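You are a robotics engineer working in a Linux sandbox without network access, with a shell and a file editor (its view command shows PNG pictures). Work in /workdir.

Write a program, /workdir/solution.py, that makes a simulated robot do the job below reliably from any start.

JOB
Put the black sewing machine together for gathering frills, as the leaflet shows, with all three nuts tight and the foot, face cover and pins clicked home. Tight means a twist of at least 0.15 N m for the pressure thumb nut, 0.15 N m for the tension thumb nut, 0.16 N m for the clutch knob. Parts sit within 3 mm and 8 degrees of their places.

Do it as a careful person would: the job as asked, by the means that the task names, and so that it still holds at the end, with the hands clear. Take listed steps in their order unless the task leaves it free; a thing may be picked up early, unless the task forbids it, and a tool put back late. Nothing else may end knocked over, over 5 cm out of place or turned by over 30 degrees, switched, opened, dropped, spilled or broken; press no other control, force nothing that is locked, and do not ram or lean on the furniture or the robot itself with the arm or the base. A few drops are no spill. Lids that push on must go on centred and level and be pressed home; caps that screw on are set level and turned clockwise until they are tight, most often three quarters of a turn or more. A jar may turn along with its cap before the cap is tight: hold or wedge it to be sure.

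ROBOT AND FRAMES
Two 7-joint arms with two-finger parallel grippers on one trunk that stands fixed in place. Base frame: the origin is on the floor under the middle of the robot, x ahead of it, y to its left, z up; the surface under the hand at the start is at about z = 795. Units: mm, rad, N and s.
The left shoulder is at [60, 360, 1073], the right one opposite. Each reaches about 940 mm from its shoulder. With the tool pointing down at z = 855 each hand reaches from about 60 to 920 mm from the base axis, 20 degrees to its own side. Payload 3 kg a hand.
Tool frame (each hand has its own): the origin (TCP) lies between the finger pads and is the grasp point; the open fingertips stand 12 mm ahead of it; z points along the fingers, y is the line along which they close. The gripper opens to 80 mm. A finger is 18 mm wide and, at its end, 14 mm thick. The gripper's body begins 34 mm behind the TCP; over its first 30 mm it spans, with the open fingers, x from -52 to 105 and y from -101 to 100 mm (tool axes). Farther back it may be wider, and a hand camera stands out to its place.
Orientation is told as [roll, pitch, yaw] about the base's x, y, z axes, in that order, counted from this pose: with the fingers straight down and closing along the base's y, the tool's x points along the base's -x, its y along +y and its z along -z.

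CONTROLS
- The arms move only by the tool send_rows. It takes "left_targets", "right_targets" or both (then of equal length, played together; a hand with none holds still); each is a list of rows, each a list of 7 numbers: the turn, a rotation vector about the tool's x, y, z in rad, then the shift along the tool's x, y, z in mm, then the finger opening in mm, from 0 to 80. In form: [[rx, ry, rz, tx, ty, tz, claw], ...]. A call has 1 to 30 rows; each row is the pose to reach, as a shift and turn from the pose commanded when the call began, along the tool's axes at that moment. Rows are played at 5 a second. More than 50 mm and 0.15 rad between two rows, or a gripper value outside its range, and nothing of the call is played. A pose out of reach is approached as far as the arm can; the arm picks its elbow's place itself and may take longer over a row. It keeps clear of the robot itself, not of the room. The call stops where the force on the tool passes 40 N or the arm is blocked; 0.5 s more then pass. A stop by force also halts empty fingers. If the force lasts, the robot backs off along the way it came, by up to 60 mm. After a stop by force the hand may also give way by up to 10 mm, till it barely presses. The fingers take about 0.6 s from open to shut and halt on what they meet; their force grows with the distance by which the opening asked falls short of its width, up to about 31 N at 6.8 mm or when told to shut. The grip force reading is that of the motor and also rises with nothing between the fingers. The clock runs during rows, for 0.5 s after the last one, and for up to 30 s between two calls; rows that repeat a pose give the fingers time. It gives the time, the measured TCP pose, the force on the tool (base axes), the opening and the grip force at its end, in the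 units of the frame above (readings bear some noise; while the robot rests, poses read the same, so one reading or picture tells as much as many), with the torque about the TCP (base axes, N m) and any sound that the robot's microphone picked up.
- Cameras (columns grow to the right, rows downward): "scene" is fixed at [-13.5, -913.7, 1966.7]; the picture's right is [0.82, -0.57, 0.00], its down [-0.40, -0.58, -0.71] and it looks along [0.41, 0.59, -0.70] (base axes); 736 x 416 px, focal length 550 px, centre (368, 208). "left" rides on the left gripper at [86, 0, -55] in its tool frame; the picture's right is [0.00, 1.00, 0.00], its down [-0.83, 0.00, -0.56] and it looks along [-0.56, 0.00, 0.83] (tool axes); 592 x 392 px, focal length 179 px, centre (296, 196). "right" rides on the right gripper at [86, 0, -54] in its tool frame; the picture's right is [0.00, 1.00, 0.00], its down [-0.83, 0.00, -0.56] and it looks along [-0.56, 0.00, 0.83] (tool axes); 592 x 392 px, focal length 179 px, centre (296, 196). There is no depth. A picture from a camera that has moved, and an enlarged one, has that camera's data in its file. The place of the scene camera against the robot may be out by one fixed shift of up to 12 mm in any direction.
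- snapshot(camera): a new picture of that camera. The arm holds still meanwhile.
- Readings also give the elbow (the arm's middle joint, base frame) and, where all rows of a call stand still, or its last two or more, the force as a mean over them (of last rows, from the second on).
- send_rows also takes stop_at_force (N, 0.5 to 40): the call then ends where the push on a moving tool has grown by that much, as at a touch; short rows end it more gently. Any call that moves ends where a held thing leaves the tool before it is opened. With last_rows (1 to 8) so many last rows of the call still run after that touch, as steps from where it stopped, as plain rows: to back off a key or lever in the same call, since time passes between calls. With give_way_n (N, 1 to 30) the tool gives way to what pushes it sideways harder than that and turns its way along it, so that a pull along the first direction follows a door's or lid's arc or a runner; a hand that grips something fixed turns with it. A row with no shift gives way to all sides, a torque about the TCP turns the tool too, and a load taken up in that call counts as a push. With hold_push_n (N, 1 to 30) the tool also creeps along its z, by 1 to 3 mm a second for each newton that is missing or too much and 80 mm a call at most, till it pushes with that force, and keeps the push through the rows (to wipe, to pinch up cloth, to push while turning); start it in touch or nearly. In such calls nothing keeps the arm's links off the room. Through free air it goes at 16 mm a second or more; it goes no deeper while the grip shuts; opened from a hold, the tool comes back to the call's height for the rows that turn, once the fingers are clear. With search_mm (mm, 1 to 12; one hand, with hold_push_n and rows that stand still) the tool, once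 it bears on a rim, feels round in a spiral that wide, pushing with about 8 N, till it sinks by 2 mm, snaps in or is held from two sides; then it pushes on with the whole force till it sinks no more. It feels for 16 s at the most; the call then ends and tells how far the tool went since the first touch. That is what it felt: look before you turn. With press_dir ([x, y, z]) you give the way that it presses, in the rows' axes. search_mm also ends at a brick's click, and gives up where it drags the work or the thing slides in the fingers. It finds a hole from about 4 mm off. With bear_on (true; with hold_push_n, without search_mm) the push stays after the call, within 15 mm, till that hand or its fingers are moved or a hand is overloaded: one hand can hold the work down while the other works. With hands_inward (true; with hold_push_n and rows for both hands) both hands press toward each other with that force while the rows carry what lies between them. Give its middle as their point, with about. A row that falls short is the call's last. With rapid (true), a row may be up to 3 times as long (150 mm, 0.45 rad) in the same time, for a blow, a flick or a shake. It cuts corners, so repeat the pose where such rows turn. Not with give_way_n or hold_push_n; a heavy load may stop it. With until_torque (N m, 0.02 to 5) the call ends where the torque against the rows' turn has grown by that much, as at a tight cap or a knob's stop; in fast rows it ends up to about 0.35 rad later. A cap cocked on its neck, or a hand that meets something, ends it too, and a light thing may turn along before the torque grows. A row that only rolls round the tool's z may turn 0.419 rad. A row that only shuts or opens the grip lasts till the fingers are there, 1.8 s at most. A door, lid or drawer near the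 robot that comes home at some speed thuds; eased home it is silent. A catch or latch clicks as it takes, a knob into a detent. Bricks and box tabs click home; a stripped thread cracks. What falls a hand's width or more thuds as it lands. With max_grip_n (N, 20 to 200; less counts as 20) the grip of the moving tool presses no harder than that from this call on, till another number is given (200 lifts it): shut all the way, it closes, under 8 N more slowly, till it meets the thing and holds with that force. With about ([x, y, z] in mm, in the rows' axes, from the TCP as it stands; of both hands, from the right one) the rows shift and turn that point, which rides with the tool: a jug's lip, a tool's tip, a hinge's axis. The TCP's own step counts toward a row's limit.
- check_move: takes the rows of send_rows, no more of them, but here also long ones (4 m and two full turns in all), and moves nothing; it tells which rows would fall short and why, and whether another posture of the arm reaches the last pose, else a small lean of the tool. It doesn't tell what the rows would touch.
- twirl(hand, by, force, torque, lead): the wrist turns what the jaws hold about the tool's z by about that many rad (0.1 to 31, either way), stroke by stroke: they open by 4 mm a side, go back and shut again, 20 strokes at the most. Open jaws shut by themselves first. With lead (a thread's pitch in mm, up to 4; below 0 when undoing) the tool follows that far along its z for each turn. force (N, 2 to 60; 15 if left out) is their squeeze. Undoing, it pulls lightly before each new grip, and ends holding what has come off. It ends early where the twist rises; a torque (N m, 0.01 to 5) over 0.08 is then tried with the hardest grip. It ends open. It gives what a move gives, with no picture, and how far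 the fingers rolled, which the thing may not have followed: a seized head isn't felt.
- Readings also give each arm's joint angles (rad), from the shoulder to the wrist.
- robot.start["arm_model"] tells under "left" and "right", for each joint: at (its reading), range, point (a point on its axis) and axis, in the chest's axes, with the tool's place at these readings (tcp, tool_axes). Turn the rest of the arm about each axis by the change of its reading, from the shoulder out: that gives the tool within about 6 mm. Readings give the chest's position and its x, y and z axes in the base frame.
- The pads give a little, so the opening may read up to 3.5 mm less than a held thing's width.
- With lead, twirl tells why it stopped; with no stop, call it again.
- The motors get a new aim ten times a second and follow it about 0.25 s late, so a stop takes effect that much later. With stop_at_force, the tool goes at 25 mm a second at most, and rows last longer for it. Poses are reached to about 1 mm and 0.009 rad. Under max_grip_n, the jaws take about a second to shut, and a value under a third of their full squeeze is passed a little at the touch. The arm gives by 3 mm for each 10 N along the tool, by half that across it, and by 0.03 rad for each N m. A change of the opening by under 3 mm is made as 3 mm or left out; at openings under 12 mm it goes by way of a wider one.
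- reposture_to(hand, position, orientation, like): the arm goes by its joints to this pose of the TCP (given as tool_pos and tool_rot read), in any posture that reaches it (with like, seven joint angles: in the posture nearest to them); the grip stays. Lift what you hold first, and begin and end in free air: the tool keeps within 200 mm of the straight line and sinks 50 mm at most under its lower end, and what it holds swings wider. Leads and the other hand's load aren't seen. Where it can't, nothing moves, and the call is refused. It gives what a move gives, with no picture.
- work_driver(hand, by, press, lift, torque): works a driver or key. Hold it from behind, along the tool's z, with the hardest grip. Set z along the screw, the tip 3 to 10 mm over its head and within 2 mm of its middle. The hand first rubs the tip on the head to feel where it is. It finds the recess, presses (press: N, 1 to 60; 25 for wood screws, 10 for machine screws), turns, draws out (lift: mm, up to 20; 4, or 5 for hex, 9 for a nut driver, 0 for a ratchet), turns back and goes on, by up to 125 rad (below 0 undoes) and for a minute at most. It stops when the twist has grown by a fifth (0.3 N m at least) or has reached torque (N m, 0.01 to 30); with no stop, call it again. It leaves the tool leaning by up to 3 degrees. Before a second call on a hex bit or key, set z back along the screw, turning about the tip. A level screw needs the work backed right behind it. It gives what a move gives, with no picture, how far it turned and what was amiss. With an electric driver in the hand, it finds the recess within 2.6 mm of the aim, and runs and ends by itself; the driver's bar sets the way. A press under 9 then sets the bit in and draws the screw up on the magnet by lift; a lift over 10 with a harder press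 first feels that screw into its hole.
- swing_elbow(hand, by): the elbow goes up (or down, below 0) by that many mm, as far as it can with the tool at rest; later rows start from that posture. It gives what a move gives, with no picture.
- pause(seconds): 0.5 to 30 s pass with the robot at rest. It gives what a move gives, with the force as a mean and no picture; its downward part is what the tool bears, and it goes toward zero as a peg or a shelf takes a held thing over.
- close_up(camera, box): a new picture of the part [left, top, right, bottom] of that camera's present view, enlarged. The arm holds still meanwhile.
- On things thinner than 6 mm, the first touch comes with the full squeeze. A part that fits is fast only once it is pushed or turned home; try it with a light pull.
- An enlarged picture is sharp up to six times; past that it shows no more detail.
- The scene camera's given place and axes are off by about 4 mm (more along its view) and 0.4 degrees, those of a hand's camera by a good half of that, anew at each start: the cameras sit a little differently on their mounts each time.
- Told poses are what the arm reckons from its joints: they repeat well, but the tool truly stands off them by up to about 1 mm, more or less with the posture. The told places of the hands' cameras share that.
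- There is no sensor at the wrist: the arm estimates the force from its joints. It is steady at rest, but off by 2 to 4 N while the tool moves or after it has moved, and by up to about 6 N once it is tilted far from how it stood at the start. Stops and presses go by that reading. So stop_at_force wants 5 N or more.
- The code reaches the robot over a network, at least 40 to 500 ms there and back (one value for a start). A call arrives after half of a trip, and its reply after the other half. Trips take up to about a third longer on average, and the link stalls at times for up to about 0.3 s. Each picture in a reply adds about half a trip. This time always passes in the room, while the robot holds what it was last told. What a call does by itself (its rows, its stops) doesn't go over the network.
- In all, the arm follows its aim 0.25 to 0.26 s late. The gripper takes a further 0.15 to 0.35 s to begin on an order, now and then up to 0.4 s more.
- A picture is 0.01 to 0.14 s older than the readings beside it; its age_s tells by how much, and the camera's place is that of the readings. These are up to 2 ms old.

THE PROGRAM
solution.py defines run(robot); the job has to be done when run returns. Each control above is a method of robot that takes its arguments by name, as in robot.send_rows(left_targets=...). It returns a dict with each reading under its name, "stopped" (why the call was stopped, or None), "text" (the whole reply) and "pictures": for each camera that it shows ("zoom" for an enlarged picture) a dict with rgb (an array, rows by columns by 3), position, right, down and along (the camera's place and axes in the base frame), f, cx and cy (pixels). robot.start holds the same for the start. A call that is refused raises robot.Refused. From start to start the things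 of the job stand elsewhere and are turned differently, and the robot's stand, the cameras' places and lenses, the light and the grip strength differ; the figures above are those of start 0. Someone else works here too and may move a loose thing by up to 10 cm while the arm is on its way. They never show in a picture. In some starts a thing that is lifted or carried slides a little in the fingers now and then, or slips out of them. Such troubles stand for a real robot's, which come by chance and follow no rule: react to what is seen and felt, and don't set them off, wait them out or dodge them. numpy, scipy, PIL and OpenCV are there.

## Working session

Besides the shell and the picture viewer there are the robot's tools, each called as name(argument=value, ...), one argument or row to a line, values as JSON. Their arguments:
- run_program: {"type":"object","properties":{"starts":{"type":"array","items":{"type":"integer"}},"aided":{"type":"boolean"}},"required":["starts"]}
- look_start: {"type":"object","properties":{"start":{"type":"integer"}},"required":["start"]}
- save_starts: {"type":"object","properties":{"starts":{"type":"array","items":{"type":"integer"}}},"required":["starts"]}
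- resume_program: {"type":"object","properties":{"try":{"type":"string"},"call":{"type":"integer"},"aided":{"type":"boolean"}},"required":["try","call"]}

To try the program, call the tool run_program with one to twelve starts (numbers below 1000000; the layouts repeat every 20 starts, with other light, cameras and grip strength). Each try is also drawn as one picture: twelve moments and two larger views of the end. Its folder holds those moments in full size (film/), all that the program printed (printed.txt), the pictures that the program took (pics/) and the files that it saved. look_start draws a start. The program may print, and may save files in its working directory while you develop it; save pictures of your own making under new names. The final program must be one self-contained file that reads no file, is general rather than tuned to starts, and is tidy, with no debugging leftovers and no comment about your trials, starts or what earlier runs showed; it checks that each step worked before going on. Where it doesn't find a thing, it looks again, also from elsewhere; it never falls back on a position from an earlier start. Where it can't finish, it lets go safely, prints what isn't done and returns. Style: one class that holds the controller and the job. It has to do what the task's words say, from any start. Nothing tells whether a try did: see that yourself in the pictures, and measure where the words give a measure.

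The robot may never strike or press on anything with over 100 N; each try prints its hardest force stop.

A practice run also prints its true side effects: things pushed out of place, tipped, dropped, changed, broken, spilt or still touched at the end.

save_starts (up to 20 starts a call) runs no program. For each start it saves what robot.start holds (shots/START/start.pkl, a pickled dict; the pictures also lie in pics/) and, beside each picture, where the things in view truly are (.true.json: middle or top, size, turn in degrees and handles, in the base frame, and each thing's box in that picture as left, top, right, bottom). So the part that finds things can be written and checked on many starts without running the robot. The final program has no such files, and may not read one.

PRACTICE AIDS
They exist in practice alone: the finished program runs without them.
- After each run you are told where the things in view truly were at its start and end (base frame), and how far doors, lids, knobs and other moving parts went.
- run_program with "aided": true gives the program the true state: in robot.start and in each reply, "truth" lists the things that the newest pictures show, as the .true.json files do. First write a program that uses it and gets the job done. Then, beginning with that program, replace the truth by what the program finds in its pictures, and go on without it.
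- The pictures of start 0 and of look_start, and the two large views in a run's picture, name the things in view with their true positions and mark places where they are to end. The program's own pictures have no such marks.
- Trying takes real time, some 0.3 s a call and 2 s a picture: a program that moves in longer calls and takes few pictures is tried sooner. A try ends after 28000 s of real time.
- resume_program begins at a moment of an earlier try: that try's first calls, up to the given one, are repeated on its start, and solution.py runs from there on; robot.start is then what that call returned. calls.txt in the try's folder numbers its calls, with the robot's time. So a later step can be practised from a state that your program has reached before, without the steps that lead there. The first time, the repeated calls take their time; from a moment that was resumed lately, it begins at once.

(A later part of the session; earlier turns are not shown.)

```bash
cd /workdir; cat src/g_hands.py
```

```text
    # ---------------------------------------------------------------- taking and putting down

    def sight(self, hand, name, reach):
        """The part as the hand's camera sees it within so far of its place in the map, and the view."""
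        kind, pose = self.parts[name]["kind"], self.parts[name]["pose"]
        x, y, z = KINDS[kind]["size"]
        view = self.shoot(hand, apply(pose, (0, 0, 0.7 * z)), 2 * (max(x, y) + reach) + 10 + z / 2)
        guesses = [pose] + [found for _, found in self.scan(view, kind, pose, (reach, reach))[:2]]
        found = [self.settle(view, kind, guess)[1] for guess in guesses]
        scores = self.likeness(view, kind, found)
        if scores.max() < 0.3:
            self.lose(name)
            raise RuntimeError("it is not where it was")
        turns = [found[scores.argmax()] @ turn(Z, angle) for angle in range(0, 360, KINDS[kind].get("period", 360))]
        pose = max(turns, key=lambda way: way[:3, 0] @ pose[:3, 0])
        return dict(self.parts[name], pose=pose, score=scores.max(), eye=view["pose"][:3, 3]), view

    def locate(self, hand, name):
        """Puts a part with clear edges right in the map by a look from as straight above as the hand can get."""
        if self.rolls(name):
            return
        here, eye = self.tool(hand), self.eye(hand)
        aside = (self.parts[name]["pose"] - eye)[:3, 3] * (1, 1, 0)
        looks = [shift(*aside * share) @ shift(z=rise) @ here for share in (1, 0.8, 0.6, 0.4, 0.2) for rise in (0, 40)]
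        looks = [look for look in looks if self.in_picture(look @ self.lens[hand], name)]
        look = next((look for look in looks if self.may_go(hand, look)), None)
        if look is not None:
            self.exits[hand].append(here)
            self.move(hand, look)
        if not self.hidden(self.eye(hand), name):
            self.parts[name] = self.sight(hand, name, 8 if self.parts[name]["kind"] == "pin" else 25)[0]
        if look is not None:
            self.move(hand, self.exits[hand].pop())

    def inspect(self, name):
        """Checks a part that seems to lie by a look from straight above, since from aslant its shape misleads."""
        place = self.parts[name]["pose"][:3, 3]
        for slant in (0, 0.15, 0.3, 0.6)[:4 if NAMES[name] == "pin" else 3]:
            for hand in sorted(HANDS, key=lambda hand: -self.slack(hand, shift(*place) @ DOWN)):
                offsets = [height * (Z + slant * self.homeward(hand, place)) for height in (190, 270, 350)]
                offsets = [offset for offset in offsets if not self.hidden(shift(*place + offset), name)]
                if self.face(hand, place, offsets):
                    part = self.identify(self.unexplained(self.shoot(hand, place, 150), name), place, guises(name), 35)
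                    if part["score"] < 0.4:
                        self.refuted += [self.parts[name]] * 2
                        self.lose(name)
                        raise RuntimeError("it is not where it seemed to lie")
                    self.parts[name] = part
                    return

    def hidden(self, eye, name):
        """Whether the machine stands between the part's top and a camera at this pose."""
        part = self.parts[name]
        ray = np.linspace(part["pose"][:3, 3] + max(8, KINDS[part["kind"]]["size"][2]) * Z, eye[:3, 3], 60)
        return self.box_gap(ray[None], 0, self.fixed["bed"] + self.fixed["machine"])[0] < 3

    def in_picture(self, eye, name):
        """Whether a hand's camera at this pose has the whole of the part in its picture."""
        part = self.parts[name]
        x, y, z = apply(inv(eye), part["pose"][:3, 3])
        margin = min(30, max(KINDS[part["kind"]]["size"][:2])) + 8
        return abs(x) + margin < 1.5 * z and abs(y) + margin < z and not self.hidden(eye, name)

    def lose(self, name):
        self.refuted.append(self.parts.pop(name))
        self.last_seen.setdefault(name, self.refuted[-1]["pose"])

    @staticmethod
    def shade(view, pose):
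        """How light a reel's thread is beside its upper flange."""
        toward = unit((view["pose"] - pose)[:3, 3] * (1, 1, 0))
        sides = np.array([apply(turn(Z, angle), toward) for angle in range(-40, 41, 10)])
        thread, flange = (np.nanmedian(sample(view, pose[:3, 3] + radius * sides + np.reshape(heights, (-1, 1, 1)) * Z))
                          for radius, heights in ((14.5, (15, 20, 25, 30)), (12, (42,))))
        return thread / flange

    def bring(self, hand, planner, *arguments):
        """Takes the hand to the start of a way that the planner finds for it, and gives that way."""
        for _ in range(3):
            _, way, q = planner(hand, *arguments)
            if way is not None and self.travel(hand, q):
                self.exits[hand] = [way[0]]
                return way
            if way is not None:
                self.bar(hand, q)
        raise RuntimeError(f"the {hand} arm has no free way there")

    def pick(self, hand, name, hold):
        """Takes the part with this hold and lifts it."""
        self.withdraw(hand)
        self.grip(hand, self.open_width(name, hold))
        over, goal = self.bring(hand, self.plan_pick, name, hold)
        back, planned = (over - goal)[:3, 3], self.parts[name]["pose"]
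        shows = abs(back @ Z) > 0.9 * np.linalg.norm(back) and not self.rolls(name)
        if shows:
            self.locate(hand, name)
        goal = self.parts[name]["pose"] @ inv(planned) @ goal
        if np.linalg.norm((goal - over)[:3, 3] + back) > 6:
            raise RuntimeError("it has been moved")
        self.move(hand, shift(*0.45 * back) @ goal)
        if shows and NAMES[name] != "pin" and not self.hidden(self.eye(hand), name):
            self.look_again(hand, name, hold)
        self.reach(hand, shift(*3 * unit(back)) @ goal, 4, stop_at_force=10)
        tips = apply(goal, 12 * Z)
        low = tips[2] - 9 * abs(goal[2, 0]) < self.ground("case", tips)[2, 3] + 1.5
        deepest = shift(*-2 * low * unit(back)) @ goal
        free = self.slide(hand, -(3 + 2 * low) * unit(back), 0.7, stop_at_force=6)
        if not free and (self.tool(hand) - goal)[:3, 3] @ unit(back) > 2:
            free = self.move(hand, deepest, 0.7, stop_at_force=6)
        if low or not free:
            self.slide(hand, 0.9 * unit(back))
        if abs(self.grip(hand, 0) - self.width(name, hold)) > 4:
            self.grip(hand, self.open_width(name, hold))
            self.refuted.append(self.parts[name])
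            self.lose(name)
            raise RuntimeError("the fingers did not get it")
        part, slip = self.parts[name], untwist(inv(goal) @ self.tool(hand)) * (0, 1, 0, 1, 0, 1)
        self.take(hand, name, hold @ twist(slip))
        if not self.slide(hand, 10 * Z, 4, stop_at_force=22):
            self.release(hand, part, Z)
            self.lose(name)
            raise RuntimeError("it does not come up")
        self.move(hand, self.exits[hand].pop(), 15)

    def look_again(self, hand, name, hold):
        """Checks by a second look, from aslant, that the part is still there and as high as was thought."""
        first, (second, view) = self.parts[name], self.sight(hand, name, 12)
        apart = (second["pose"] - first["pose"])[:3, 3]
        if np.linalg.norm(apart) > 3.5:
            steep, slant = (ray / ray[2] for ray in (part["eye"] - part["pose"][:3, 3] for part in (first, second)))
            rise = apart @ (steep - slant) / ((steep - slant) @ (steep - slant))
            rise = np.clip(rise, self.machine[2, 3] + TABLE - first["pose"][2, 3], 15)
            agree = np.linalg.norm(apart - rise * (steep - slant)) < 3.5
            if not agree or abs(rise) > 1.5:
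                self.parts[name] = dict(first, pose=shift(*rise * steep) @ first["pose"]) if agree else second
                self.refuted += [second] * (not agree)
                raise RuntimeError("it is not quite where it seemed to be")
        if name == "reel 1" and "felt 2" in self.done and first["kind"] == "reel" and hold[2, 2] < -0.99:
            first["shade"] = self.shade(view, second["pose"])
            if first["shade"] > self.parts.get("reel 2", {}).get("shade", 0.34):
                self.swap_reels()
                raise RuntimeError("this is the lighter reel")

    def swap_reels(self):
        reels = {name: self.parts.pop(name) for name in ("reel 1", "reel 2") if name in self.parts}
        self.parts.update({"reel 2" if name == "reel 1" else "reel 1": part for name, part in reels.items()})

    def take(self, hand, name, hold):
        """Enters in the map that the hand has the part, in this hold."""
        self.taken[name] = self.parts.pop(name, None)
        self.held[hand], self.pinch[hand] = (name, hold), self.now[hand + "_opening"]
        edges = KINDS[NAMES[name]]["edges"][0][::3, :3]
        points = apply(inv(hold), np.vstack([edges, edges * (1, 1, 0)]))
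        self.load[hand] = np.c_[points, np.full(len(points), 10 if name == "wheel" else 4)]

    def carried(self, hand):
        """The pose of the part that the hand holds."""
        return self.tool(hand) @ inv(self.held[hand][1])

    def let_go(self, hand, part):
        """Enters in the map where the hand's part now is, or with None that it is lost."""
        self.last_seen[self.held[hand][0]] = self.carried(hand)
        name, _ = self.held.pop(hand)
        self.load[hand] = np.zeros((0, 4))
        if part:
            self.parts[name] = part

    def release(self, hand, part, out):
        """Opens the fingers round the part, enters it in the map and draws the hand out this way."""
        name, hold = self.held[hand]
        self.let_go(hand, part)
        self.grip(hand, self.width(name, hold) + (5 if name in ("case", "bobbin") else 9))
        self.slide(hand, 12 * out, 4)
        self.withdraw(hand)

    def put_down(self, hand, spot):
        name, hold = self.held[hand]
        _, goal = self.bring(hand, self.plan_pick, name, hold, spot)
        self.reach(hand, shift(z=35) @ goal, 15)
        if not self.slide(hand, -23 * Z, 3, stop_at_force=8):
            self.shunned.append(spot["pose"][:3, 3])
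            raise RuntimeError("something stands where it was to be put")
        self.slide(hand, -16 * Z, 1, stop_at_force=6)
        there = self.carried(hand) @ inv(upright(spot))
        pose = shift(*there[:2, 3], spot["pose"][2, 3]) @ heading(there)
        self.release(hand, dict(spot, pose=pose), Z)
        self.locate(hand, name)

    def drag(self, hand, touch, name, vector):
        """Draws the part along the ground with the shut fingers, which press on its top."""
        self.withdraw(hand)
        self.grip(hand, 0)
        self.bring(hand, self.plan_drag, touch, name, vector)
        self.locate(hand, name)
        part = self.parts[name]
        self.reach(hand, shift(z=4) @ part["pose"] @ touch, 6, stop_at_force=10)
        self.slide(hand, -8 * Z, 0.7, stop_at_force=6)
        self.exits[hand] = [shift(*vector) @ self.exits[hand][0]]
        self.slide(hand, vector, 4, hold_push_n=5, press_dir=(-self.tool(hand)[2, :3]).tolist())
        self.parts[name] = dict(part, pose=shift(*vector) @ part["pose"])
        self.withdraw(hand)
        self.locate(hand, name)

    # ---------------------------------------------------------------- fitting

    def way_out(self, name):
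        return -self.seat(name)[:3, 0] if name == "foot" else self.seat(name)[:3, 2]

    def depth(self, hand):
        """How far the held part still is from its seat, along its way in."""
        name = self.held[hand][0]
        return (self.carried(hand) - self.seat(name))[:3, 3] @ self.way_out(name)

    def approach(self, hand, name, hold):
        """Brings the hand before the part's seat, and gives its way in."""
        way = self.bring(hand, self.plan_fit, name, hold)
        if name == "foot":
            self.exits[hand].append(way.pop(1))
            self.move(hand, self.exits[hand][-1])
        return way

    def fit(self, hand, way):
        """Puts the held part on its seat by this way, makes it fast there and lets go."""
        name, _ = self.held[hand]
        step, out = STEPS[name], self.way_out(name)
        self.heard = ""
        self.insert(hand, shift(*out * (step["meets"] + 5 - step.get("ends", 0))) @ way[1])
        if name == "plate":
            self.press(hand, -out, 9, 16, circle=2.8)
        if step.get("screw"):
            self.screw(hand)
        if step.get("click") and name != "foot":
            self.click(hand, -out)
        if name == "foot":
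            self.release(hand, None, out)
            self.push_foot_home(hand, way)
        else:
            self.done.append(name)
            self.release(hand, placed(NAMES[name], self.seat(name)), out)
        if not step.get("screw") and not step.get("click"):
            self.check_seat(hand, name)

    def insert(self, hand, before):
        """Feels the held part into its hole or onto its stud, from this pose of the tool and from beside it."""
        name = self.held[hand][0]
        step, out = STEPS[name], self.way_out(name)
        ends = step.get("ends", 0)
        aim = ends - (0 if step.get("drop") or name == "foot" else 3)
        across = self.seat(name)[:3, 1]
        for aside in (0 * across, -across, across, np.cross(out, across), np.cross(across, out)):
            if self.depth(hand) > step["meets"]:
                self.reach(hand, shift(*1.6 * aside) @ before, 15)
            for search in (0, 3, 5)[:2 if aside.any() else 3]:
                if search:
                    self.press(hand, -out, 10, search_mm=search)
                if self.depth(hand) > aim + 0.5 and "snap" not in self.heard:
                    self.slide(hand, -out * (self.depth(hand) - aim), 1.5, stop_at_force=9)
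                if self.depth(hand) < ends + step.get("play", 2.5) or "snap" in self.heard:
                    return
            self.slide(hand, out * (step["meets"] + 5 - self.depth(hand)), 4)
        raise RuntimeError("it does not go in")

    def click(self, hand, way):
        """Presses until the catch is heard, at last a little deeper than the arm's sense of force asks."""
        for force, deeper in ((26, 0), (30, 0), (30, 1.5), (30, 2.5)):
            self.press(hand, way, force, 12)
            if deeper and "snap" not in self.heard:
                self.slide(hand, deeper * way, 0.5)
            if "snap" in self.heard:
                return
        raise RuntimeError("it did not click home")

    def screw(self, hand):
        """Turns the held nut until it is tight, and tries that with a firm grip. One that binds early is undone."""
        name, hold = self.held[hand]
        turned = 0
        for _ in range(9):
            twirled = self.call("twirl", hand, by=12.5, force=15, torque=0.25, lead=1.0)
            turned += twirled["fingers rolled"]
            depth, there = self.depth(hand), inv(self.seat(name)) @ self.carried(hand)
            due = shift(z=max(0, STEPS[name]["ends"] - turned / (2 * np.pi))) @ heading(there)
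            self.claw[hand] = twirled[hand + "_opening"]
            if np.linalg.norm((there - due)[:3, 3]) > 1.2:
                self.move(hand, self.seat(name) @ due @ hold, 1.5, stop_at_force=10)
            if "rose" in str(twirled["stopped"]):
                self.grip(hand, 0)
                if self.play(hand, [(0, 0, 0.012 * k, 0, 0, 0) for k in range(1, 26)], until_torque=0.2):
                    continue
                if turned > 22 or depth < 3 or name in self.resumed:
                    return
                self.call("twirl", hand, by=-turned - 7, force=30, lead=-1.0)
                break
        self.grip(hand, 0)
        raise RuntimeError("it does not get tight")

    def push_foot_home(self, hand, way):
        """Pushes the foot, which sits loosely on its peg, with the shut fingers until it clicks."""
        ahead = -self.way_out("foot")
        self.grip(hand, 0)
        self.exits[hand] = [way[0], shift(*-40 * ahead) @ way[1]]
        self.move(hand, self.exits[hand][-1])
        self.reach(hand, shift(*-17 * ahead - Z) @ way[1], 15)
        self.slide(hand, 15 * ahead, 1.5, stop_at_force=10)
        self.click(hand, ahead)
        self.parts["foot"] = placed("foot", self.seat("foot"))
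        self.done.append("foot")
        self.withdraw(hand)

    def seen_seated(self, hand, name, depth):
        """Whether the hand's camera shows the part on its seat, or so far before it at the most."""
        step, kind = STEPS[name], NAMES[name]
        seat = self.seat(name) @ turn(Z, step.get("rolls", (0,))[0])
        view = self.shoot(hand, apply(seat, 5 * Z), 2 * max(KINDS[kind]["size"]) + 25 + depth)
        aside = np.linspace(-1.5, 1.5, 7)
        offsets = [shift(*offset) for offset in product(aside, aside, np.arange(-3.5, depth, 0.5))]
        return self.likeness(view, kind, seat @ offsets).max() > step.get("plainness", 0.28)

    def check_seat(self, hand, name):
        """Looks whether the part has stayed on its seat. Its step is open again if it is found loose.

        The plate, which may lie cocked in its opening, is then taken anew from there.
        """
        if self.seen_seated(hand, name, STEPS[name].get("play", 2.5) + 2) or self.doubted.count(name) > 2:
            return
        self.doubted.append(name)
        self.done.remove(name)
        if name == "plate":
            self.parts[name] = placed(name, self.seat(name) @ turn(Z, STEPS[name]["rolls"][0]))
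            return
        seated = self.parts.pop(name)
        self.attempt(self.look_round, name)
        if any(twin not in self.parts for twin in NAMES if NAMES[twin] == NAMES[name] and twin not in self.done):
            self.parts[name] = seated
            self.done.append(name)

    def resume(self, name):
        """Goes on with a part that slipped out before its seat, if it is there; one to be made fast is felt for."""
        step = STEPS[name]
        del self.last_seen[name]
        for _, hand, hold in self.takers(name)[:1]:
            self.withdraw(hand)
            self.grip(hand, step["width"] + 8)
            way = self.approach(hand, name, hold)
            if step.get("screw") or step.get("click"):
                self.move(hand, way[1], 3, stop_at_force=8)
                if abs(self.grip(hand, 0) - step["width"]) < 2.5:
                    self.resumed.add(name)
                    self.take(hand, name, hold)
                    self.fit(hand, way)
                else:
                    self.grip(hand, step["width"] + 8)
            elif self.seen_seated(hand, name, step["meets"]):
                self.parts[name] = placed(NAMES[name], self.seat(name))
                self.done.append(name)
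```

```bash
cd /workdir; cat src/e_parts.py
```

```text
    @staticmethod
    def blotch(view, pose):
        """How many mm a pixel of the view covers at the pose."""
        return np.linalg.norm(pose[:3, 3] - view["pose"][:3, 3]) / view["f"]

    def scan(self, view, kind, frame, half):
        """The places within so far of the frame's origin where the view looks most like a part of this kind."""
        model, lying = KINDS[kind], "around" in KINDS[kind]
        level = (model["face"] if lying else model["edges"][0])[0, 2]
        reach = np.hypot(*model["size"][:2]) + 9 * lying
        step = max(0.5, 0.9 * self.blotch(view, frame), reach / 60)
        points = plane(frame @ shift(z=level), np.add(half, reach + step), step)
        border = round(reach / step) + 1
        rows, columns = np.array(points.shape[:2]) - 2 * border

        def mean(image, places, weights=None):
            """For each place of the part, the mean of the image at these points of it."""
            corners = np.round(apply(spin, places[:, :3])[:, :2] / step).astype(int) + border
            weights = np.ones(len(places), np.float32) if weights is None else weights
            return sum(image[i:i + rows, j:j + columns] * w for (i, j), w in zip(corners, weights)).real / len(places)

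        if lying:
            odd = np.nan_to_num(sample(view, points, self.oddness(view, frame)))
        else:
            edges, seen = np.vstack([e for e in model["edges"] if abs(e[0, 2] - level) < 2]), sample(view, points)
            gx, gy = (np.nan_to_num(cv2.Sobel(vivid(seen), cv2.CV_32F, *d)) for d in ((0, 1), (1, 0)))
            field = ((gx + 1j * gy) ** 2).sum(2) / ((gx ** 2 + gy ** 2).sum(2) + 25)
            tint = self.tint(seen, model["colour"]) * sample(view, points, view["change"])
            tint = np.nan_to_num(tint).astype(np.float32)
        period = model.get("period", 0)
        best, best_yaw = np.zeros((rows, columns), np.float32), np.zeros((rows, columns))
        for yaw in np.arange(0, period or 1, np.clip(150 * step / reach, 5 * lying, 10) if period else 1):
            spin = turn(Z, yaw)
            if lying:
                score = mean(odd, model["face"][::2]) - mean(odd, model["around"][::2])
            else:
                across = (apply(spin, edges[:, 3:]) @ (1, -1j, 0)).astype(np.complex64)
                score = mean(field, edges, across ** 2) * (0.3 + 0.7 * mean(tint, model["face"][::2]))
            best_yaw[score > best] = yaw
            best = np.maximum(best, score)
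        peaks = np.argwhere((best == ndimage.maximum_filter(best, int(20 / step))) & (best > (0.45 if lying else 0.15)))
        peaks = sorted(map(tuple, peaks), key=lambda peak: -best[peak])
        middle = np.array([rows // 2, columns // 2])
        return [(best[peak], frame @ shift(*(peak - middle) * step) @ turn(Z, best_yaw[peak]))
                for peak in peaks[:40 if lying else 16 if "of" in model else 6]]

    def on_bed(self, pose):
        return pose[2, 3] > self.machine[2, 3] - 20

    def oddness(self, view, pose):
        """From 0 to 1, how much each pixel stands out from the ground at the pose: new, and on the table not wood."""
        if self.on_bed(pose):
            return view["change"]
        smooth = cv2.GaussianBlur(view["rgb"], (0, 0), max(0.5, 0.7 / self.blotch(view, pose)))
        hue = -np.diff(np.log(smooth + 10), axis=2)
        wood = np.median(hue[hue.sum(2) >= min(0.45, hue.sum(2).max())], axis=0)
        return np.clip(np.linalg.norm((hue - wood) / np.float32((0.16, 0.3)), axis=2) - 0.25, 0, view["change"])

    @staticmethod
    def tint(rgb, colour):
        """From 0 to 1, how well these pixels fit the colour."""
        red, green, blue = np.moveaxis(rgb + 8, -1, 0)
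        grey = np.clip((blue / red - 0.62) / 0.16, 0, 1)
        if colour == "brass":
            yellow = np.clip((green - blue) / red / 0.15 - 1.6, 0, 1) * np.clip((green / red - 0.62) / 0.1, 0, 1)
            return np.maximum(yellow, np.clip((green - 230) / 20, 0, 1))
        if colour == "red":
            return np.clip((0.68 - green / red) / 0.08, 0, 1) * np.clip((blue / green - 0.75) / 0.1, 0, 1)
        if colour == "bright":
            return grey * np.clip((green - 50) / 30, 0, 1)
        return grey * np.clip((200 - green) / 40, 0, 1) if colour == "black" else grey

    def contrasts(self, view, kind, poses):
        """The change of colour across and along each of the part's edge points, for each of the poses."""
        edges, reach, out = np.vstack(KINDS[kind]["edges"]), max(0.3, self.blotch(view, poses[0])), []
        for way in (edges[:, 3:], np.cross(Z, edges[:, 3:])):
            a, b = (vivid(sample(view, spread(poses, edges[:, :3] + side * way))) for side in (-reach, reach))
            out.append(np.nan_to_num(((a - b) ** 2).sum(2)))
        return out

    def likeness(self, view, kind, poses):
        """For each of the poses, how well the part fits the view, up to 1."""
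        model, poses = KINDS[kind], np.reshape(poses, (-1, 4, 4))
        if "around" in model:
            odd = self.oddness(view, poses[0])
            face, around = (np.nan_to_num(sample(view, spread(poses, model[points][:, :3]), odd), nan=unseen).mean(1)
                            for points, unseen in (("face", 0), ("around", 1)))
            return face - around
        across, along = self.contrasts(view, kind, poses)
        return ((across - along) / (across + along + 1.2)).mean(1)

    def settle(self, view, kind, pose):
        """The pose nearby at which the part fits the view best, and how well, from 0 to 1."""
        model = KINDS[kind]
        swing = 1 / max(model["size"][:2])
        freedoms = [np.r_[0, 0, 0, X], np.r_[0, 0, 0, Y]] + [np.r_[swing * Z, 0, 0, 0]] * ("period" in model)
        steps = np.stack(np.meshgrid(*[(0, -1, 1, -2, 2)] * len(freedoms)), -1).reshape(-1, len(freedoms)) @ freedoms
        for size in np.array([1, 1, 0.5, 0.25, 0.1]) * max(0.8 if "around" in model else 0.4, self.blotch(view, pose)):
            poses = pose @ np.array([twist(step * size) for step in steps])
            if "around" in model:
                pose = poses[self.likeness(view, kind, poses).argmax()]
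            else:
                across, along = self.contrasts(view, kind, poses)
                pose = poses[(across ** 0.25 - 0.5 * along ** 0.25).sum(1).argmax()]
        if "around" in model:
            return 0.8 * self.likeness(view, kind, pose)[0], pose
        face = spread([pose], model["face"][:, :3])
        tint = np.nan_to_num(self.tint(sample(view, face), model["colour"])) * (sample(view, face, view["change"]) > 0)
        return self.likeness(view, kind, pose)[0] * (0.3 + 0.7 * tint.mean()), pose

    def ground(self, kind, point):
        """The frame at about the point in which a part of this kind would stand: on the bed, tray or table."""
        x, y, z = apply(inv(self.machine), point)
        if z > -20:
            return self.machine @ shift(x, y, 0)
        on_stand = "tray" in KINDS[kind]
        on_tray = on_stand if self.tray is None else (np.abs(apply(inv(self.tray), point)[:2]) < (95, 57)).all()
        return self.machine @ shift(x, y, TABLE + on_tray * (TRAY_HEIGHT if on_stand else TRAY_FLOOR))

    def in_sight(self, eye, kind, pose):
        """Whether the place is on the table, with nothing fixed or fitted on the camera's line of sight to it."""
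        x, y, _ = apply(inv(self.machine), pose[:3, 3])
        way = apply(pose, (KINDS[kind]["size"][2] if kind == "pin" else 8) * Z) - eye[:3, 3]
        ray = np.linspace(eye[:3, 3], eye[:3, 3] + way * (pose[2, 3] + 8 - eye[2, 3]) / way[2], 60)
        on_table = TABLE_FRONT < x and y > -690
        return on_table and self.box_gap(ray[None], 0, self.obstacles([*self.loose(), "tray"]))[0] > 4

    def identify(self, view, point, kinds, reach=14):
        """The part, of one of these kinds, that the view shows near the point. Clear edges count more than a patch."""
        found = [(0, dict(score=0))]
        for kind in kinds:
            for _, pose in self.scan(view, kind, self.ground(kind, point), (reach, reach))[:1]:
                score, pose = self.settle(view, kind, pose)
                weight = 1.5 if kind == "wheel" else 1.3 if score > 0.58 and "edges" in KINDS[kind] else 1
                found.append((-weight * score, dict(kind=kind, pose=pose, score=score)))
        return min(found, key=cheapest)[1]

    def loose(self):
        return {name: part for name, part in self.parts.items() if name not in self.done}

    def known(self, point):
        """The name of the loose part that is known to stand at the point."""
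        for name, part in self.loose().items():
            if self.box_gap(np.r_[point[:2], part["pose"][2, 3] + 1][None, None], 0, [self.part_box(part)]) < 3:
                return name
        return None

    def note(self, part):
        """Enters a sighting, unless there are better ones of its place or kind, or it is faint and has failed twice."""
        kind, place = part["kind"], part["pose"][:3, 3]
        rival = self.known(place)
        if rival and self.parts[rival]["score"] > part["score"] - 0.3 * (self.parts[rival]["kind"] == "wheel"):
            return
        failures = sum(np.linalg.norm(false["pose"][:3, 3] - place) < 10
                       for false in self.refuted if false["kind"] == kind)
        if failures > np.interp(part["score"], (0.5, 0.7), (1, 5)):
            return
        self.parts.pop(rival, None)
        names = [name for name in NAMES if NAMES[name] == KINDS[kind].get("of", kind) and name not in self.done]
        name = min(names, key=lambda name: self.parts[name]["score"] if name in self.parts else 0, default=None)
        former = self.parts.get(name, dict(kind=None, score=0))
        if name and former["score"] < part["score"] and (kind in LOOSE or former["kind"] not in LOOSE):
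            self.parts[name] = part

    def unexplained(self, view, name):
        """The view, in which the other parts that are surely known count as nothing new."""
        new = view["change"].copy()
        for neighbour, part in self.parts.items():
            if neighbour != name and part["score"] > 0.6:
                pose, half = self.part_box(part)
                hull = project(view, apply(pose, np.vstack([rim(1, -1, 16), rim(1, 1, 16)])[:, :3] * (half + 1)))
                cv2.fillConvexPoly(new, cv2.convexHull(hull.astype(np.int32)), 0)
        return dict(view, change=new)

    def examine(self, view, lost=None):
        """Looks closely at all in this view of the table that may be a part.

        A lost part is also looked for on the bed and lying on its side. That counts less where no earlier view shows
        it to be new, and so does a mere patch on the bed, which mirrors things.
        """
        uncompared = view["change"].all()
        view, own = (self.unexplained(view, lost), guises(lost)) if lost else (view, [])
        kinds, zooms, seen = LOOSE + [kind for kind in own if kind not in LOOSE], [], []
        fields = [(kind, self.ground(kind, view["point"]), (0.7 * view["span"],) * 2) for kind in kinds]
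        fields += [(kind, self.machine, (98, 189)) for kind in own]
        hints = [(score + (kind == "wheel" and score > 0.4), pose) for kind, frame, half in fields
                 for score, pose in self.scan(view, kind, frame, half)
                 if score > 0.3 and self.in_sight(view["pose"], kind, pose)]
        for _, pose in sorted(hints, key=lambda hint: -hint[0]):
            place, name = pose[:3, 3], self.known(pose[:3, 3])
            if name and self.parts[name]["score"] > 0.6 or any(np.linalg.norm(place - p) < 18 for p in seen):
                continue
            seen.append(place)
            zoom = next((zoom for zoom in zooms
                         if (np.abs(2 * project(zoom, place) - zoom["rgb"].shape[1::-1]) < 180).all()), None)
            if zoom is None:
                zoom = self.shoot(view["hand"], place, 170)
                zoom["change"] = np.nan_to_num(sample(view, rays(zoom), view["change"]), nan=1)
                zooms.append(zoom)
            part = self.identify(zoom, place, own if self.on_bed(pose) else kinds)
            if part["score"] > 0.42 and self.in_sight(view["pose"], part["kind"], part["pose"]):
                model, on_bed = KINDS[part["kind"]], self.on_bed(pose)
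                doubt = 0.2 * (uncompared and (on_bed or "of" in model)) + 0.15 * (part["kind"] == "pin")
                if part["score"] > 0.42 + doubt and not (lost and self.over_seat(lost, part["pose"])):
                    self.note(dict(part, score=part["score"] - doubt - 0.15 * (on_bed and "around" in model)))

    def over_seat(self, name, pose):
        """Whether the part, at this pose, is on its seat or right before it."""
        x, y, z = apply(inv(self.seat(name)), pose[:3, 3])
        return np.hypot(x, y) < 20 and -20 < z < STEPS[name]["meets"] + 60

    def homeward(self, hand, point):
        """The level direction from the point to the arm's shoulder."""
        return unit((self.arms[hand]["point"][0] - point) * (1, 1, 0))

    def look_over(self, hand, point, height=430, slant=0, lost=None):
        """Looks down on the table round the point and enters the parts in the map; gives the view, if it gets one."""
        offsets = [height * Z + self.homeward(hand, point) * (slant + d) for d in (0, 50, 100, 150, -slant)]
        if not self.face(hand, point, offsets):
            return None
        view = dict(self.shoot(hand, point, height), posture=self.trail[hand][-1])
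        self.examine(view, lost)
        return view

    def survey(self):
        """Maps the parts, and keeps the views, with the parts blotted out, to tell later what is new."""
        views = [self.look_over(hand, apply(self.machine, (x, y, TABLE)))
                 for k, (hand, x, y) in enumerate(SURVEY + SECOND_SURVEY)
                 if k < len(SURVEY) or any(name not in self.parts for name in NAMES if NAMES[name] != "pin")]
        self.overviews = [view for view in views if view]
        for view in self.overviews:
            for pose, half in map(self.part_box, self.parts.values()):
                radius = (np.linalg.norm(half) + 4) / self.blotch(view, pose)
                middle = np.clip(project(view, pose[:3, 3]), -999, 9999).astype(int)
                cv2.circle(view["rgb"], middle, int(radius), (0, 0, 255), -1)
        self.place_tray()

    def look_round(self, name):
        """Takes the survey's views again, beginning where the part was last, till it is among what is new in one.

        A faint sighting counts only after some more looks have shown nothing better.
        """
        last = self.last_seen.get(name, self.machine)[:3, 3]
        for k, before in enumerate(sorted(self.overviews, key=lambda view: np.linalg.norm(view["point"] - last))):
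            if self.travel(before["hand"], before["posture"]):
                view = self.shoot(before["hand"], before["point"], before["span"])
                self.examine(dict(view, change=change(view, before)), name)
            if name in self.parts and self.parts[name]["score"] > 0.66 - 0.05 * k:
                break
        self.place_tray()

    def place_tray(self):
        """Places the tray, and the pins that stand in it, by the felts and the washer."""
        if not all(name in self.parts for name in ("felt 1", "felt 2")):
            return
        a, b = (self.parts[name]["pose"][:3, 3] for name in ("felt 1", "felt 2"))
        if abs(np.linalg.norm(a - b) - 55) > 4:
            return
        ahead = self.parts["washer"]["pose"][:3, 3] - a if self.tray is None and "washer" in self.parts else None
        ahead = -Y if ahead is None and self.tray is None else self.tray[:3, 0] if ahead is None else ahead
        x, y, _ = (a - b) * np.sign((a - b) @ ahead)
        self.tray = shift(*(a + b) / 2) @ turn(Z, np.degrees(np.arctan2(y, x))) @ shift(37.5, -30, 0)
        self.fixed["tray"] = [box((-95, 95), (-57, 57), (-TRAY_HEIGHT, -6), self.tray)]
        self.fixed["cups"] = [box((x - 8, x + 8), (22, 38), (-6, 20), self.tray) for x in (35, 71)]
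        for name, x in (("pin 1", 35), ("pin 2", 71)):
            if name not in self.taken:
                self.parts[name] = placed("pin", self.tray @ shift(x, 30, -14.6))
```

```bash
cd /workdir; cat sheet.py; grep -B2 "fit pressure_nut" runs/035_start294/trace.txt | sed -n 3p | cut -c1-900; for r in 286 290 299 297; do grep "fit pressure_nut" runs/035_start$r/trace.txt | cut -c1-500; done; grep -h "pressure_nut\|long_spring" runs/035_start294/printed.txt | head -3; ls runs/035_start294/ runs/035_start294/film; python3 sheet.py 035_start288 660 705 ; python3 sheet.py 035_start297 730 760 b; ls -t v | head -3
```

```text
import sys,cv2,numpy as np
from devjob import views
run=sys.argv[1]; a,b=int(sys.argv[2]),int(sys.argv[3])
vs=[v for v in views(run) if a<=v['n']<=b and (len(sys.argv)<5 or sys.argv[4] in v['tags'][0])]
ims=[]
for v in vs[:12]:
    im=cv2.resize(cv2.imread(v['fn']),(480,318)); cv2.putText(im,f"{v['n']} {v['tags'][0]} {v['tags'][1]}",(4,16),0,0.55,(0,255,0),2); ims.append(im)
while len(ims)%3: ims.append(0*ims[0])
cv2.imwrite('v/a.png',np.vstack([np.hstack(ims[i:i+3]) for i in range(0,len(ims),3)]))
#638 1659s    fit pressure_nut l free(-0.7 0.1 4.4|1 -0 0) T12.5(-0.4 -0.1 4.7|-2 2 -2) T12.5(0.0 -0.2 4.7|-1 0 -3) free(0.1 -0.1 2.3|-0 2 -2) T12.5(-0.6 -1.0 1.7|-2 -2 -1) free(-0.2 -0.2 0.6|-1 -3 0) T12.5(-0.2 -0.5 -0.2|-1 0 -3) T12.5(-0.6 -0.4 0.8|1 1 -4) T12.5(-0.7 -0.7 1.0|2 1 1) free(-0.2 0.1 -0.6|1 -0 1) T12.5(-0.4 -0.1 -0.7|-2 2 -3) T12.5(-0.6 -0.4 -0.2|0 -0 -2) T12.5(-1.3 -0.4 -1.2|-1 0 -1) free(-0.2 0.8 -0.0|-1 1 -1)
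#551 1245s    fit pressure_nut l stop(0.4 1.0 9.0|-3 0 -1) T12.5(0.3 1.1 7.0|-3 -2 1) free(0.3 -0.2 4.7|-4 -0 -1) T12.5(0.2 0.9 3.2|-1 1 -1) T12.5(-0.4 0.8 1.2|-3 -0 2) T0.4(-0.7 1.0 1.1|-2 1 -0) free(-0.1 -0.4 1.2|-2 -1 -1) U(stop roll -0.01 M 0.26>0.36) free(0.2 -0.4 36.7|-2 -2 -1)
#520 1220s    fit pressure_nut l free(-0.1 0.0 6.9|-3 2 5) T12.5(-0.4 -0.0 4.7|-0 1 -1) T12.5(-0.3 -0.1 2.1|-1 1 -1) T12.5(-0.4 -0.0 0.4|0 0 -1) T0.2(-0.1 -0.0 0.6|-1 2 -0) U(stop roll -0.01 M -0.17>-0.16) free(0.6 0.1 36.3|-0 0 -1)
#503 1349s    fit pressure_nut l stop(0.4 0.3 14.0|-1 -1 -0) S3(-0.1 0.4 6.8|-1 -2 0) free(-0.1 0.4 6.8|-2 -1 4) T12.5(0.2 0.2 4.7|-0 -1 1) T12.5(0.2 0.2 3.3|-0 -1 -0) T8.3(0.3 0.9 2.2|0 -1 1) T12.5(0.3 0.4 3.7|-1 -1 1) free(-0.2 -0.5 0.5|-0 -2 -0) T5.4(5.4 -2.3 2.4|1 -3 0) free(0.1 0.9 0.2|2 -2 -1) U(stop roll -0.01 M -0.07>-0.03) free(0.5 -0.2 37.1|-0 -2 -1)
#536 1242s    fit pressure_nut l stop(-0.2 -0.2 6.9|0 -0 -2) T12.5(0.4 -0.2 4.6|2 -0 -2) T12.5(0.9 -0.1 3.8|1 -1 -3) T12.5(1.4 -0.1 1.8|2 -0 -1) free(0.5 0.7 0.9|2 -1 -2) T0.2(0.2 -0.1 1.3|2 0 -2) U(stop roll -0.01 M 0.01>-0.04) free(-0.0 0.3 36.5|1 -1 -2)
pressure_nut - it slipped out of the fingers
pressure_nut - it slipped out of the fingers
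pressure_nut - it does not get tight
runs/035_start294/:
calls.txt
film
film.png
log.pkl
map.pkl
pics
printed.txt
solution.py
trace.txt
views.log

runs/035_start294/film:
00_0s.png
01_110s.png
02_307s.png
03_731s.png
04_1193s.png
05_2016s.png
06_3286s.png
07_4109s.png
08_5128s.png
09_6389s.png
10_7926s.png
11_9400s.png
a.png
b.png
s1.pngTraceback (most recent call last):
  File "/workdir/sheet.py", line 9, in <module>
    cv2.imwrite('v/a.png',np.vstack([np.hstack(ims[i:i+3]) for i in range(0,len(ims),3)]))
                          ~~~~~~~~~^^^^^^^^^^^^^^^^^^^^^^^^^^^^^^^^^^^^^^^^^^^^^^^^^^^^^^
    return _nx.concatenate(arrs, 0, dtype=dtype, casting=casting)
           ~~~~~~~~~~~~~~~^^^^^^^^^^^^^^^^^^^^^^^^^^^^^^^^^^^^^^^
ValueError: need at least one array to concatenate
```

```bash
cd /workdir; cat src/b_kinds.py; grep -n "def lose\|refuted" src/*.py
```

```text
# The kinds of parts, each in a frame under its middle (the foot's is under its shank, toes to -x).
# size: half length, half width, height. edges: what shows from above, the plainest first.
# face: where its colour shows. period: the turn after which it looks the same, 0 if it is round.
KINDS = dict(
    case=dict(tip=2, size=(15.3, 15.3, 11), colour="black", face=rim(13.2, 11), edges=[rim(14.9, 11), rim(11.4, 11)]),
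    bobbin=dict(tip=2, size=(10, 10, 11.5), colour="steel", face=rim(6.5, 11.3),
                edges=[rim(9.9, 11.3), rim(3.2, 11.3)]),
    plate=dict(tip=5.5, size=(33.5, 31.5, 14), colour="steel", period=180, face=oblong(26, 24, 3.5, 10),
               edges=[oblong(33, 31, 3.5, 7), oblong(15, 3.4, 14, 7)]),
    foot=dict(tip=16, size=(24, 9, 32), colour="steel", period=360,
              face=np.vstack([oblong(2.5, 4.5, 32, 4), oblong(0.5, 6, 3, 4) - np.r_[12 * X, 0, 0, 0]]),
              edges=[outline([(-6, 8.7), (-23.6, 8.7), (-23.6, 3.2), (-15.8, 3.2), (-15.8, -3.2), (-23.6, -3.2),
                              (-23.6, -8.7), (-6, -8.7)], 3, 2.5), oblong(5.2, 7.1, 32, 2.5)]),
    cover=dict(tip=8, size=(61, 22, 23), colour="steel", period=180, face=oblong(53, 16, 5.5, 12),
               edges=[oblong(60.8, 22, 5.5, 9), *(rim(3.2, 5.5, 6) + np.r_[x * X, 0, 0, 0] for x in (-45, 45))]),
    disc=dict(tip=0.5, size=(13, 13, 4), colour="steel", tray=True, face=rim(8.5, 4), edges=[rim(13.2, 3), rim(4, 4)]),
    short_spring=dict(tip=2, size=(8, 8, 12), colour="brass", face=rim(7.2, 11.5), edges=[rim(8.2, 11), rim(6.1, 11)]),
    tension_nut=dict(tip=2, size=(13, 13, 13), colour="brass", face=rim(8.5, 13), edges=[rim(12.7, 13), rim(4.3, 13)]),
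    long_spring=dict(tip=5, size=(6.7, 6.7, 19), colour="steel", face=rim(6, 18.7),
                     edges=[rim(6.8, 18.3), rim(5.2, 18.3)]),
    pressure_nut=dict(tip=3, size=(12, 12, 16), colour="steel", face=rim(8, 16), edges=[rim(11.8, 16), rim(4.2, 16)]),
    wheel=dict(tip=18.5, size=(65, 65, 27), colour="steel", face=rim(58.6, 23.4),
               edges=[rim(55.6, 23.4), rim(61.6, 23.4), rim(17, 27, 14), rim(8.5, 26.3, 14)]),
    washer=dict(tip=0.5, size=(15.5, 15.5, 4), colour="brass", tray=True, face=rim(10, 4),
                edges=[rim(15.3, 4), rim(4.9, 4)]),
    knob=dict(tip=2, size=(22.3, 22.3, 17), colour="steel", face=np.vstack([rim(17, 14), rim(2, 17)]),
              edges=[rim(20.5, 14.2)]),
    pin=dict(tip=53.6, size=(3, 3, 67.6), colour="steel", face=rim(1, 67.6), edges=[rim(2.6, 67.6)]),
    felt=dict(tip=0.5, size=(14.3, 14.3, 4), colour="red", tray=True, face=rim(9, 4),
              edges=[rim(14.3, 4), rim(3.8, 4)]),
    reel=dict(tip=24, size=(16, 16, 42), colour="steel", face=rim(11, 42), edges=[rim(16, 42), rim(3.9, 41)]))
TRAY_HEIGHT, TRAY_FLOOR = 16.2, 10
LOOSE = [kind for kind in KINDS if kind != "pin"]
NAMES = {kind + number: kind for kind in KINDS
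         for number in ((" 1", " 2") if kind in ("disc", "pin", "felt", "reel") else ("",))}


def rolled(kind):
    """A round part on its side, with its axis along x.

    The pin is known by its edges, the others by their patch of colour and the bare ground around it.
    """
    r, _, height = KINDS[kind]["size"]
    x, margin = height / 2, 2.5 + r / 5
    model = dict(of=kind, rolls=True, tip=r - 3, size=(x, r, 2 * r), period=180,
                 upright=shift(-x) @ turn(Y, 90 if kind == "pin" else 72) @ shift(-r))
    if kind == "pin":
        ends = [outline([(end, -1.5), (end, 1.5)], r, 0.6) for end in (-x, x)]
        return dict(model, edges=[oblong(x, 2.6, r, 3), *ends], face=oblong(x - 3, 1, r, 4), colour="bright")
    return dict(model, face=np.vstack([oblong(x - 1, r - 1.5, r, 3), oblong(x / 2, r / 2, r, 6)]),
                around=oblong(x + margin, r + margin, r, 3))


def fallen_foot(side):
    """The foot on one of its sides, or with 0 on its back, with its shank along x."""
    half, top = (5.2, 15) if side else (7.1, 12)
    shank = outline([(-16, -half), (12, -half), (12, half), (-16, half)], top, 2.5)
    if side:
        sole, toes = (outline([(x, y * side), (x, -19 * side)], 16.9, 2.5) for x, y in ((-20, 7), (-17, -7)))
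    else:
        sole, toes = (outline([(x, -8.7), (x, 8.7)], z, 2.5) for x, z in ((-20, 26), (-17, 12)))
    return dict(of="foot", tip=4, size=(20, 24, 17.5) if side else (20, 9, 32), edges=[shank, sole, toes], period=360,
                face=oblong(9, 2, top, 4), colour="steel",
                upright=shift(-20) @ turn(Y, 76) @ shift(-8.5) @ turn(Z, 90 * side))


# Toppled parts. of: their kind. upright: the frame that must be set level for them to drop back on their base.
KINDS.update({"lying " + kind: rolled(kind) for kind in
              ("bobbin", "short_spring", "tension_nut", "long_spring", "pressure_nut", "pin", "reel")})
KINDS.update({f"lying foot {side}": fallen_foot(side) for side in (-1, 0, 1)})


def placed(kind, pose):
    """An entry of the map."""
    return dict(kind=kind, pose=pose, score=1)


def upright(part):
    return KINDS[part["kind"]].get("upright", np.eye(4))


def guises(name):
    """The kinds that a part can be: standing, then fallen over."""
    return [kind for kind, model in KINDS.items() if model.get("of", kind) == NAMES[name]]
src/c_motion.py:34:        self.refuted = []
src/e_parts.py:156:                       for false in self.refuted if false["kind"] == kind)
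src/g_hands.py:46:                        self.refuted += [self.parts[name]] * 2
src/g_hands.py:65:    def lose(self, name):
src/g_hands.py:66:        self.refuted.append(self.parts.pop(name))
src/g_hands.py:67:        self.last_seen.setdefault(name, self.refuted[-1]["pose"])
src/g_hands.py:115:            self.refuted.append(self.parts[name])
src/g_hands.py:137:                self.refuted += [second] * (not agree)
src/h_job.py:57:            self.refuted.append(self.parts[name])
```

```bash
cd /workdir; python3 sheet.py 035_start288 660 705; cp v/a.png v/a288.png; python3 sheet.py 035_start297 730 760; cp v/a.png v/a297.png; python3 sheet.py 035_start294 530 700; cp v/a.png v/a294.png; grep -c . runs/035_start294/trace.txt; grep "fit pressure_nut" runs/035_start294/trace.txt | head -2 | cut -c1-700
```

```text
124
#638 1659s    fit pressure_nut l free(-0.7 0.1 4.4|1 -0 0) T12.5(-0.4 -0.1 4.7|-2 2 -2) T12.5(0.0 -0.2 4.7|-1 0 -3) free(0.1 -0.1 2.3|-0 2 -2) T12.5(-0.6 -1.0 1.7|-2 -2 -1) free(-0.2 -0.2 0.6|-1 -3 0) T12.5(-0.2 -0.5 -0.2|-1 0 -3) T12.5(-0.6 -0.4 0.8|1 1 -4) T12.5(-0.7 -0.7 1.0|2 1 1) free(-0.2 0.1 -0.6|1 -0 1) T12.5(-0.4 -0.1 -0.7|-2 2 -3) T12.5(-0.6 -0.4 -0.2|0 -0 -2) T12.5(-1.3 -0.4 -1.2|-1 0 -1) free(-0.2 0.8 -0.0|-1 1 -1)
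#690 2174s    fit pressure_nut l stop(0.1 -0.8 14.3|0 1 -2) S3(0.1 -0.2 0.7|-1 2 0) T12.5(-0.9 -0.7 0.2|-2 -1 0) free(-0.4 0.3 4.9|-1 -0 -0) T12.5(-0.8 -0.7 4.5|-1 2 -1) free(0.1 -0.2 3.5|-0 2 -2) T12.5(-0.9 -1.1 2.0|1 0 -1) free(-0.4 -0.2 1.2|2 0 -1) T12.5(-1.3 -0.4 -0.2|1 2 -2) free(0.1 -0.1 -0.2|0 2 -1) T12.5(-1.3 -0.2 -0.2|2 -0 -3) free(-0.5 -0.4 -0.2|1 -0 -2) T12.5(-0.8 -0.1 -0.2|-1 -0 -1) T12.5(-0.6 -0.6 -0.0|-2 -1 -1) T12.5(-1.1 -0.7 1.1|-0 0 0) free(0.1 -0.4 -0.2|-0 1 1) T12.5(-1.1 -0.2 -0.8|1 1 0) free(-0.2 0.0 -0.2|-1 1 -1)
```

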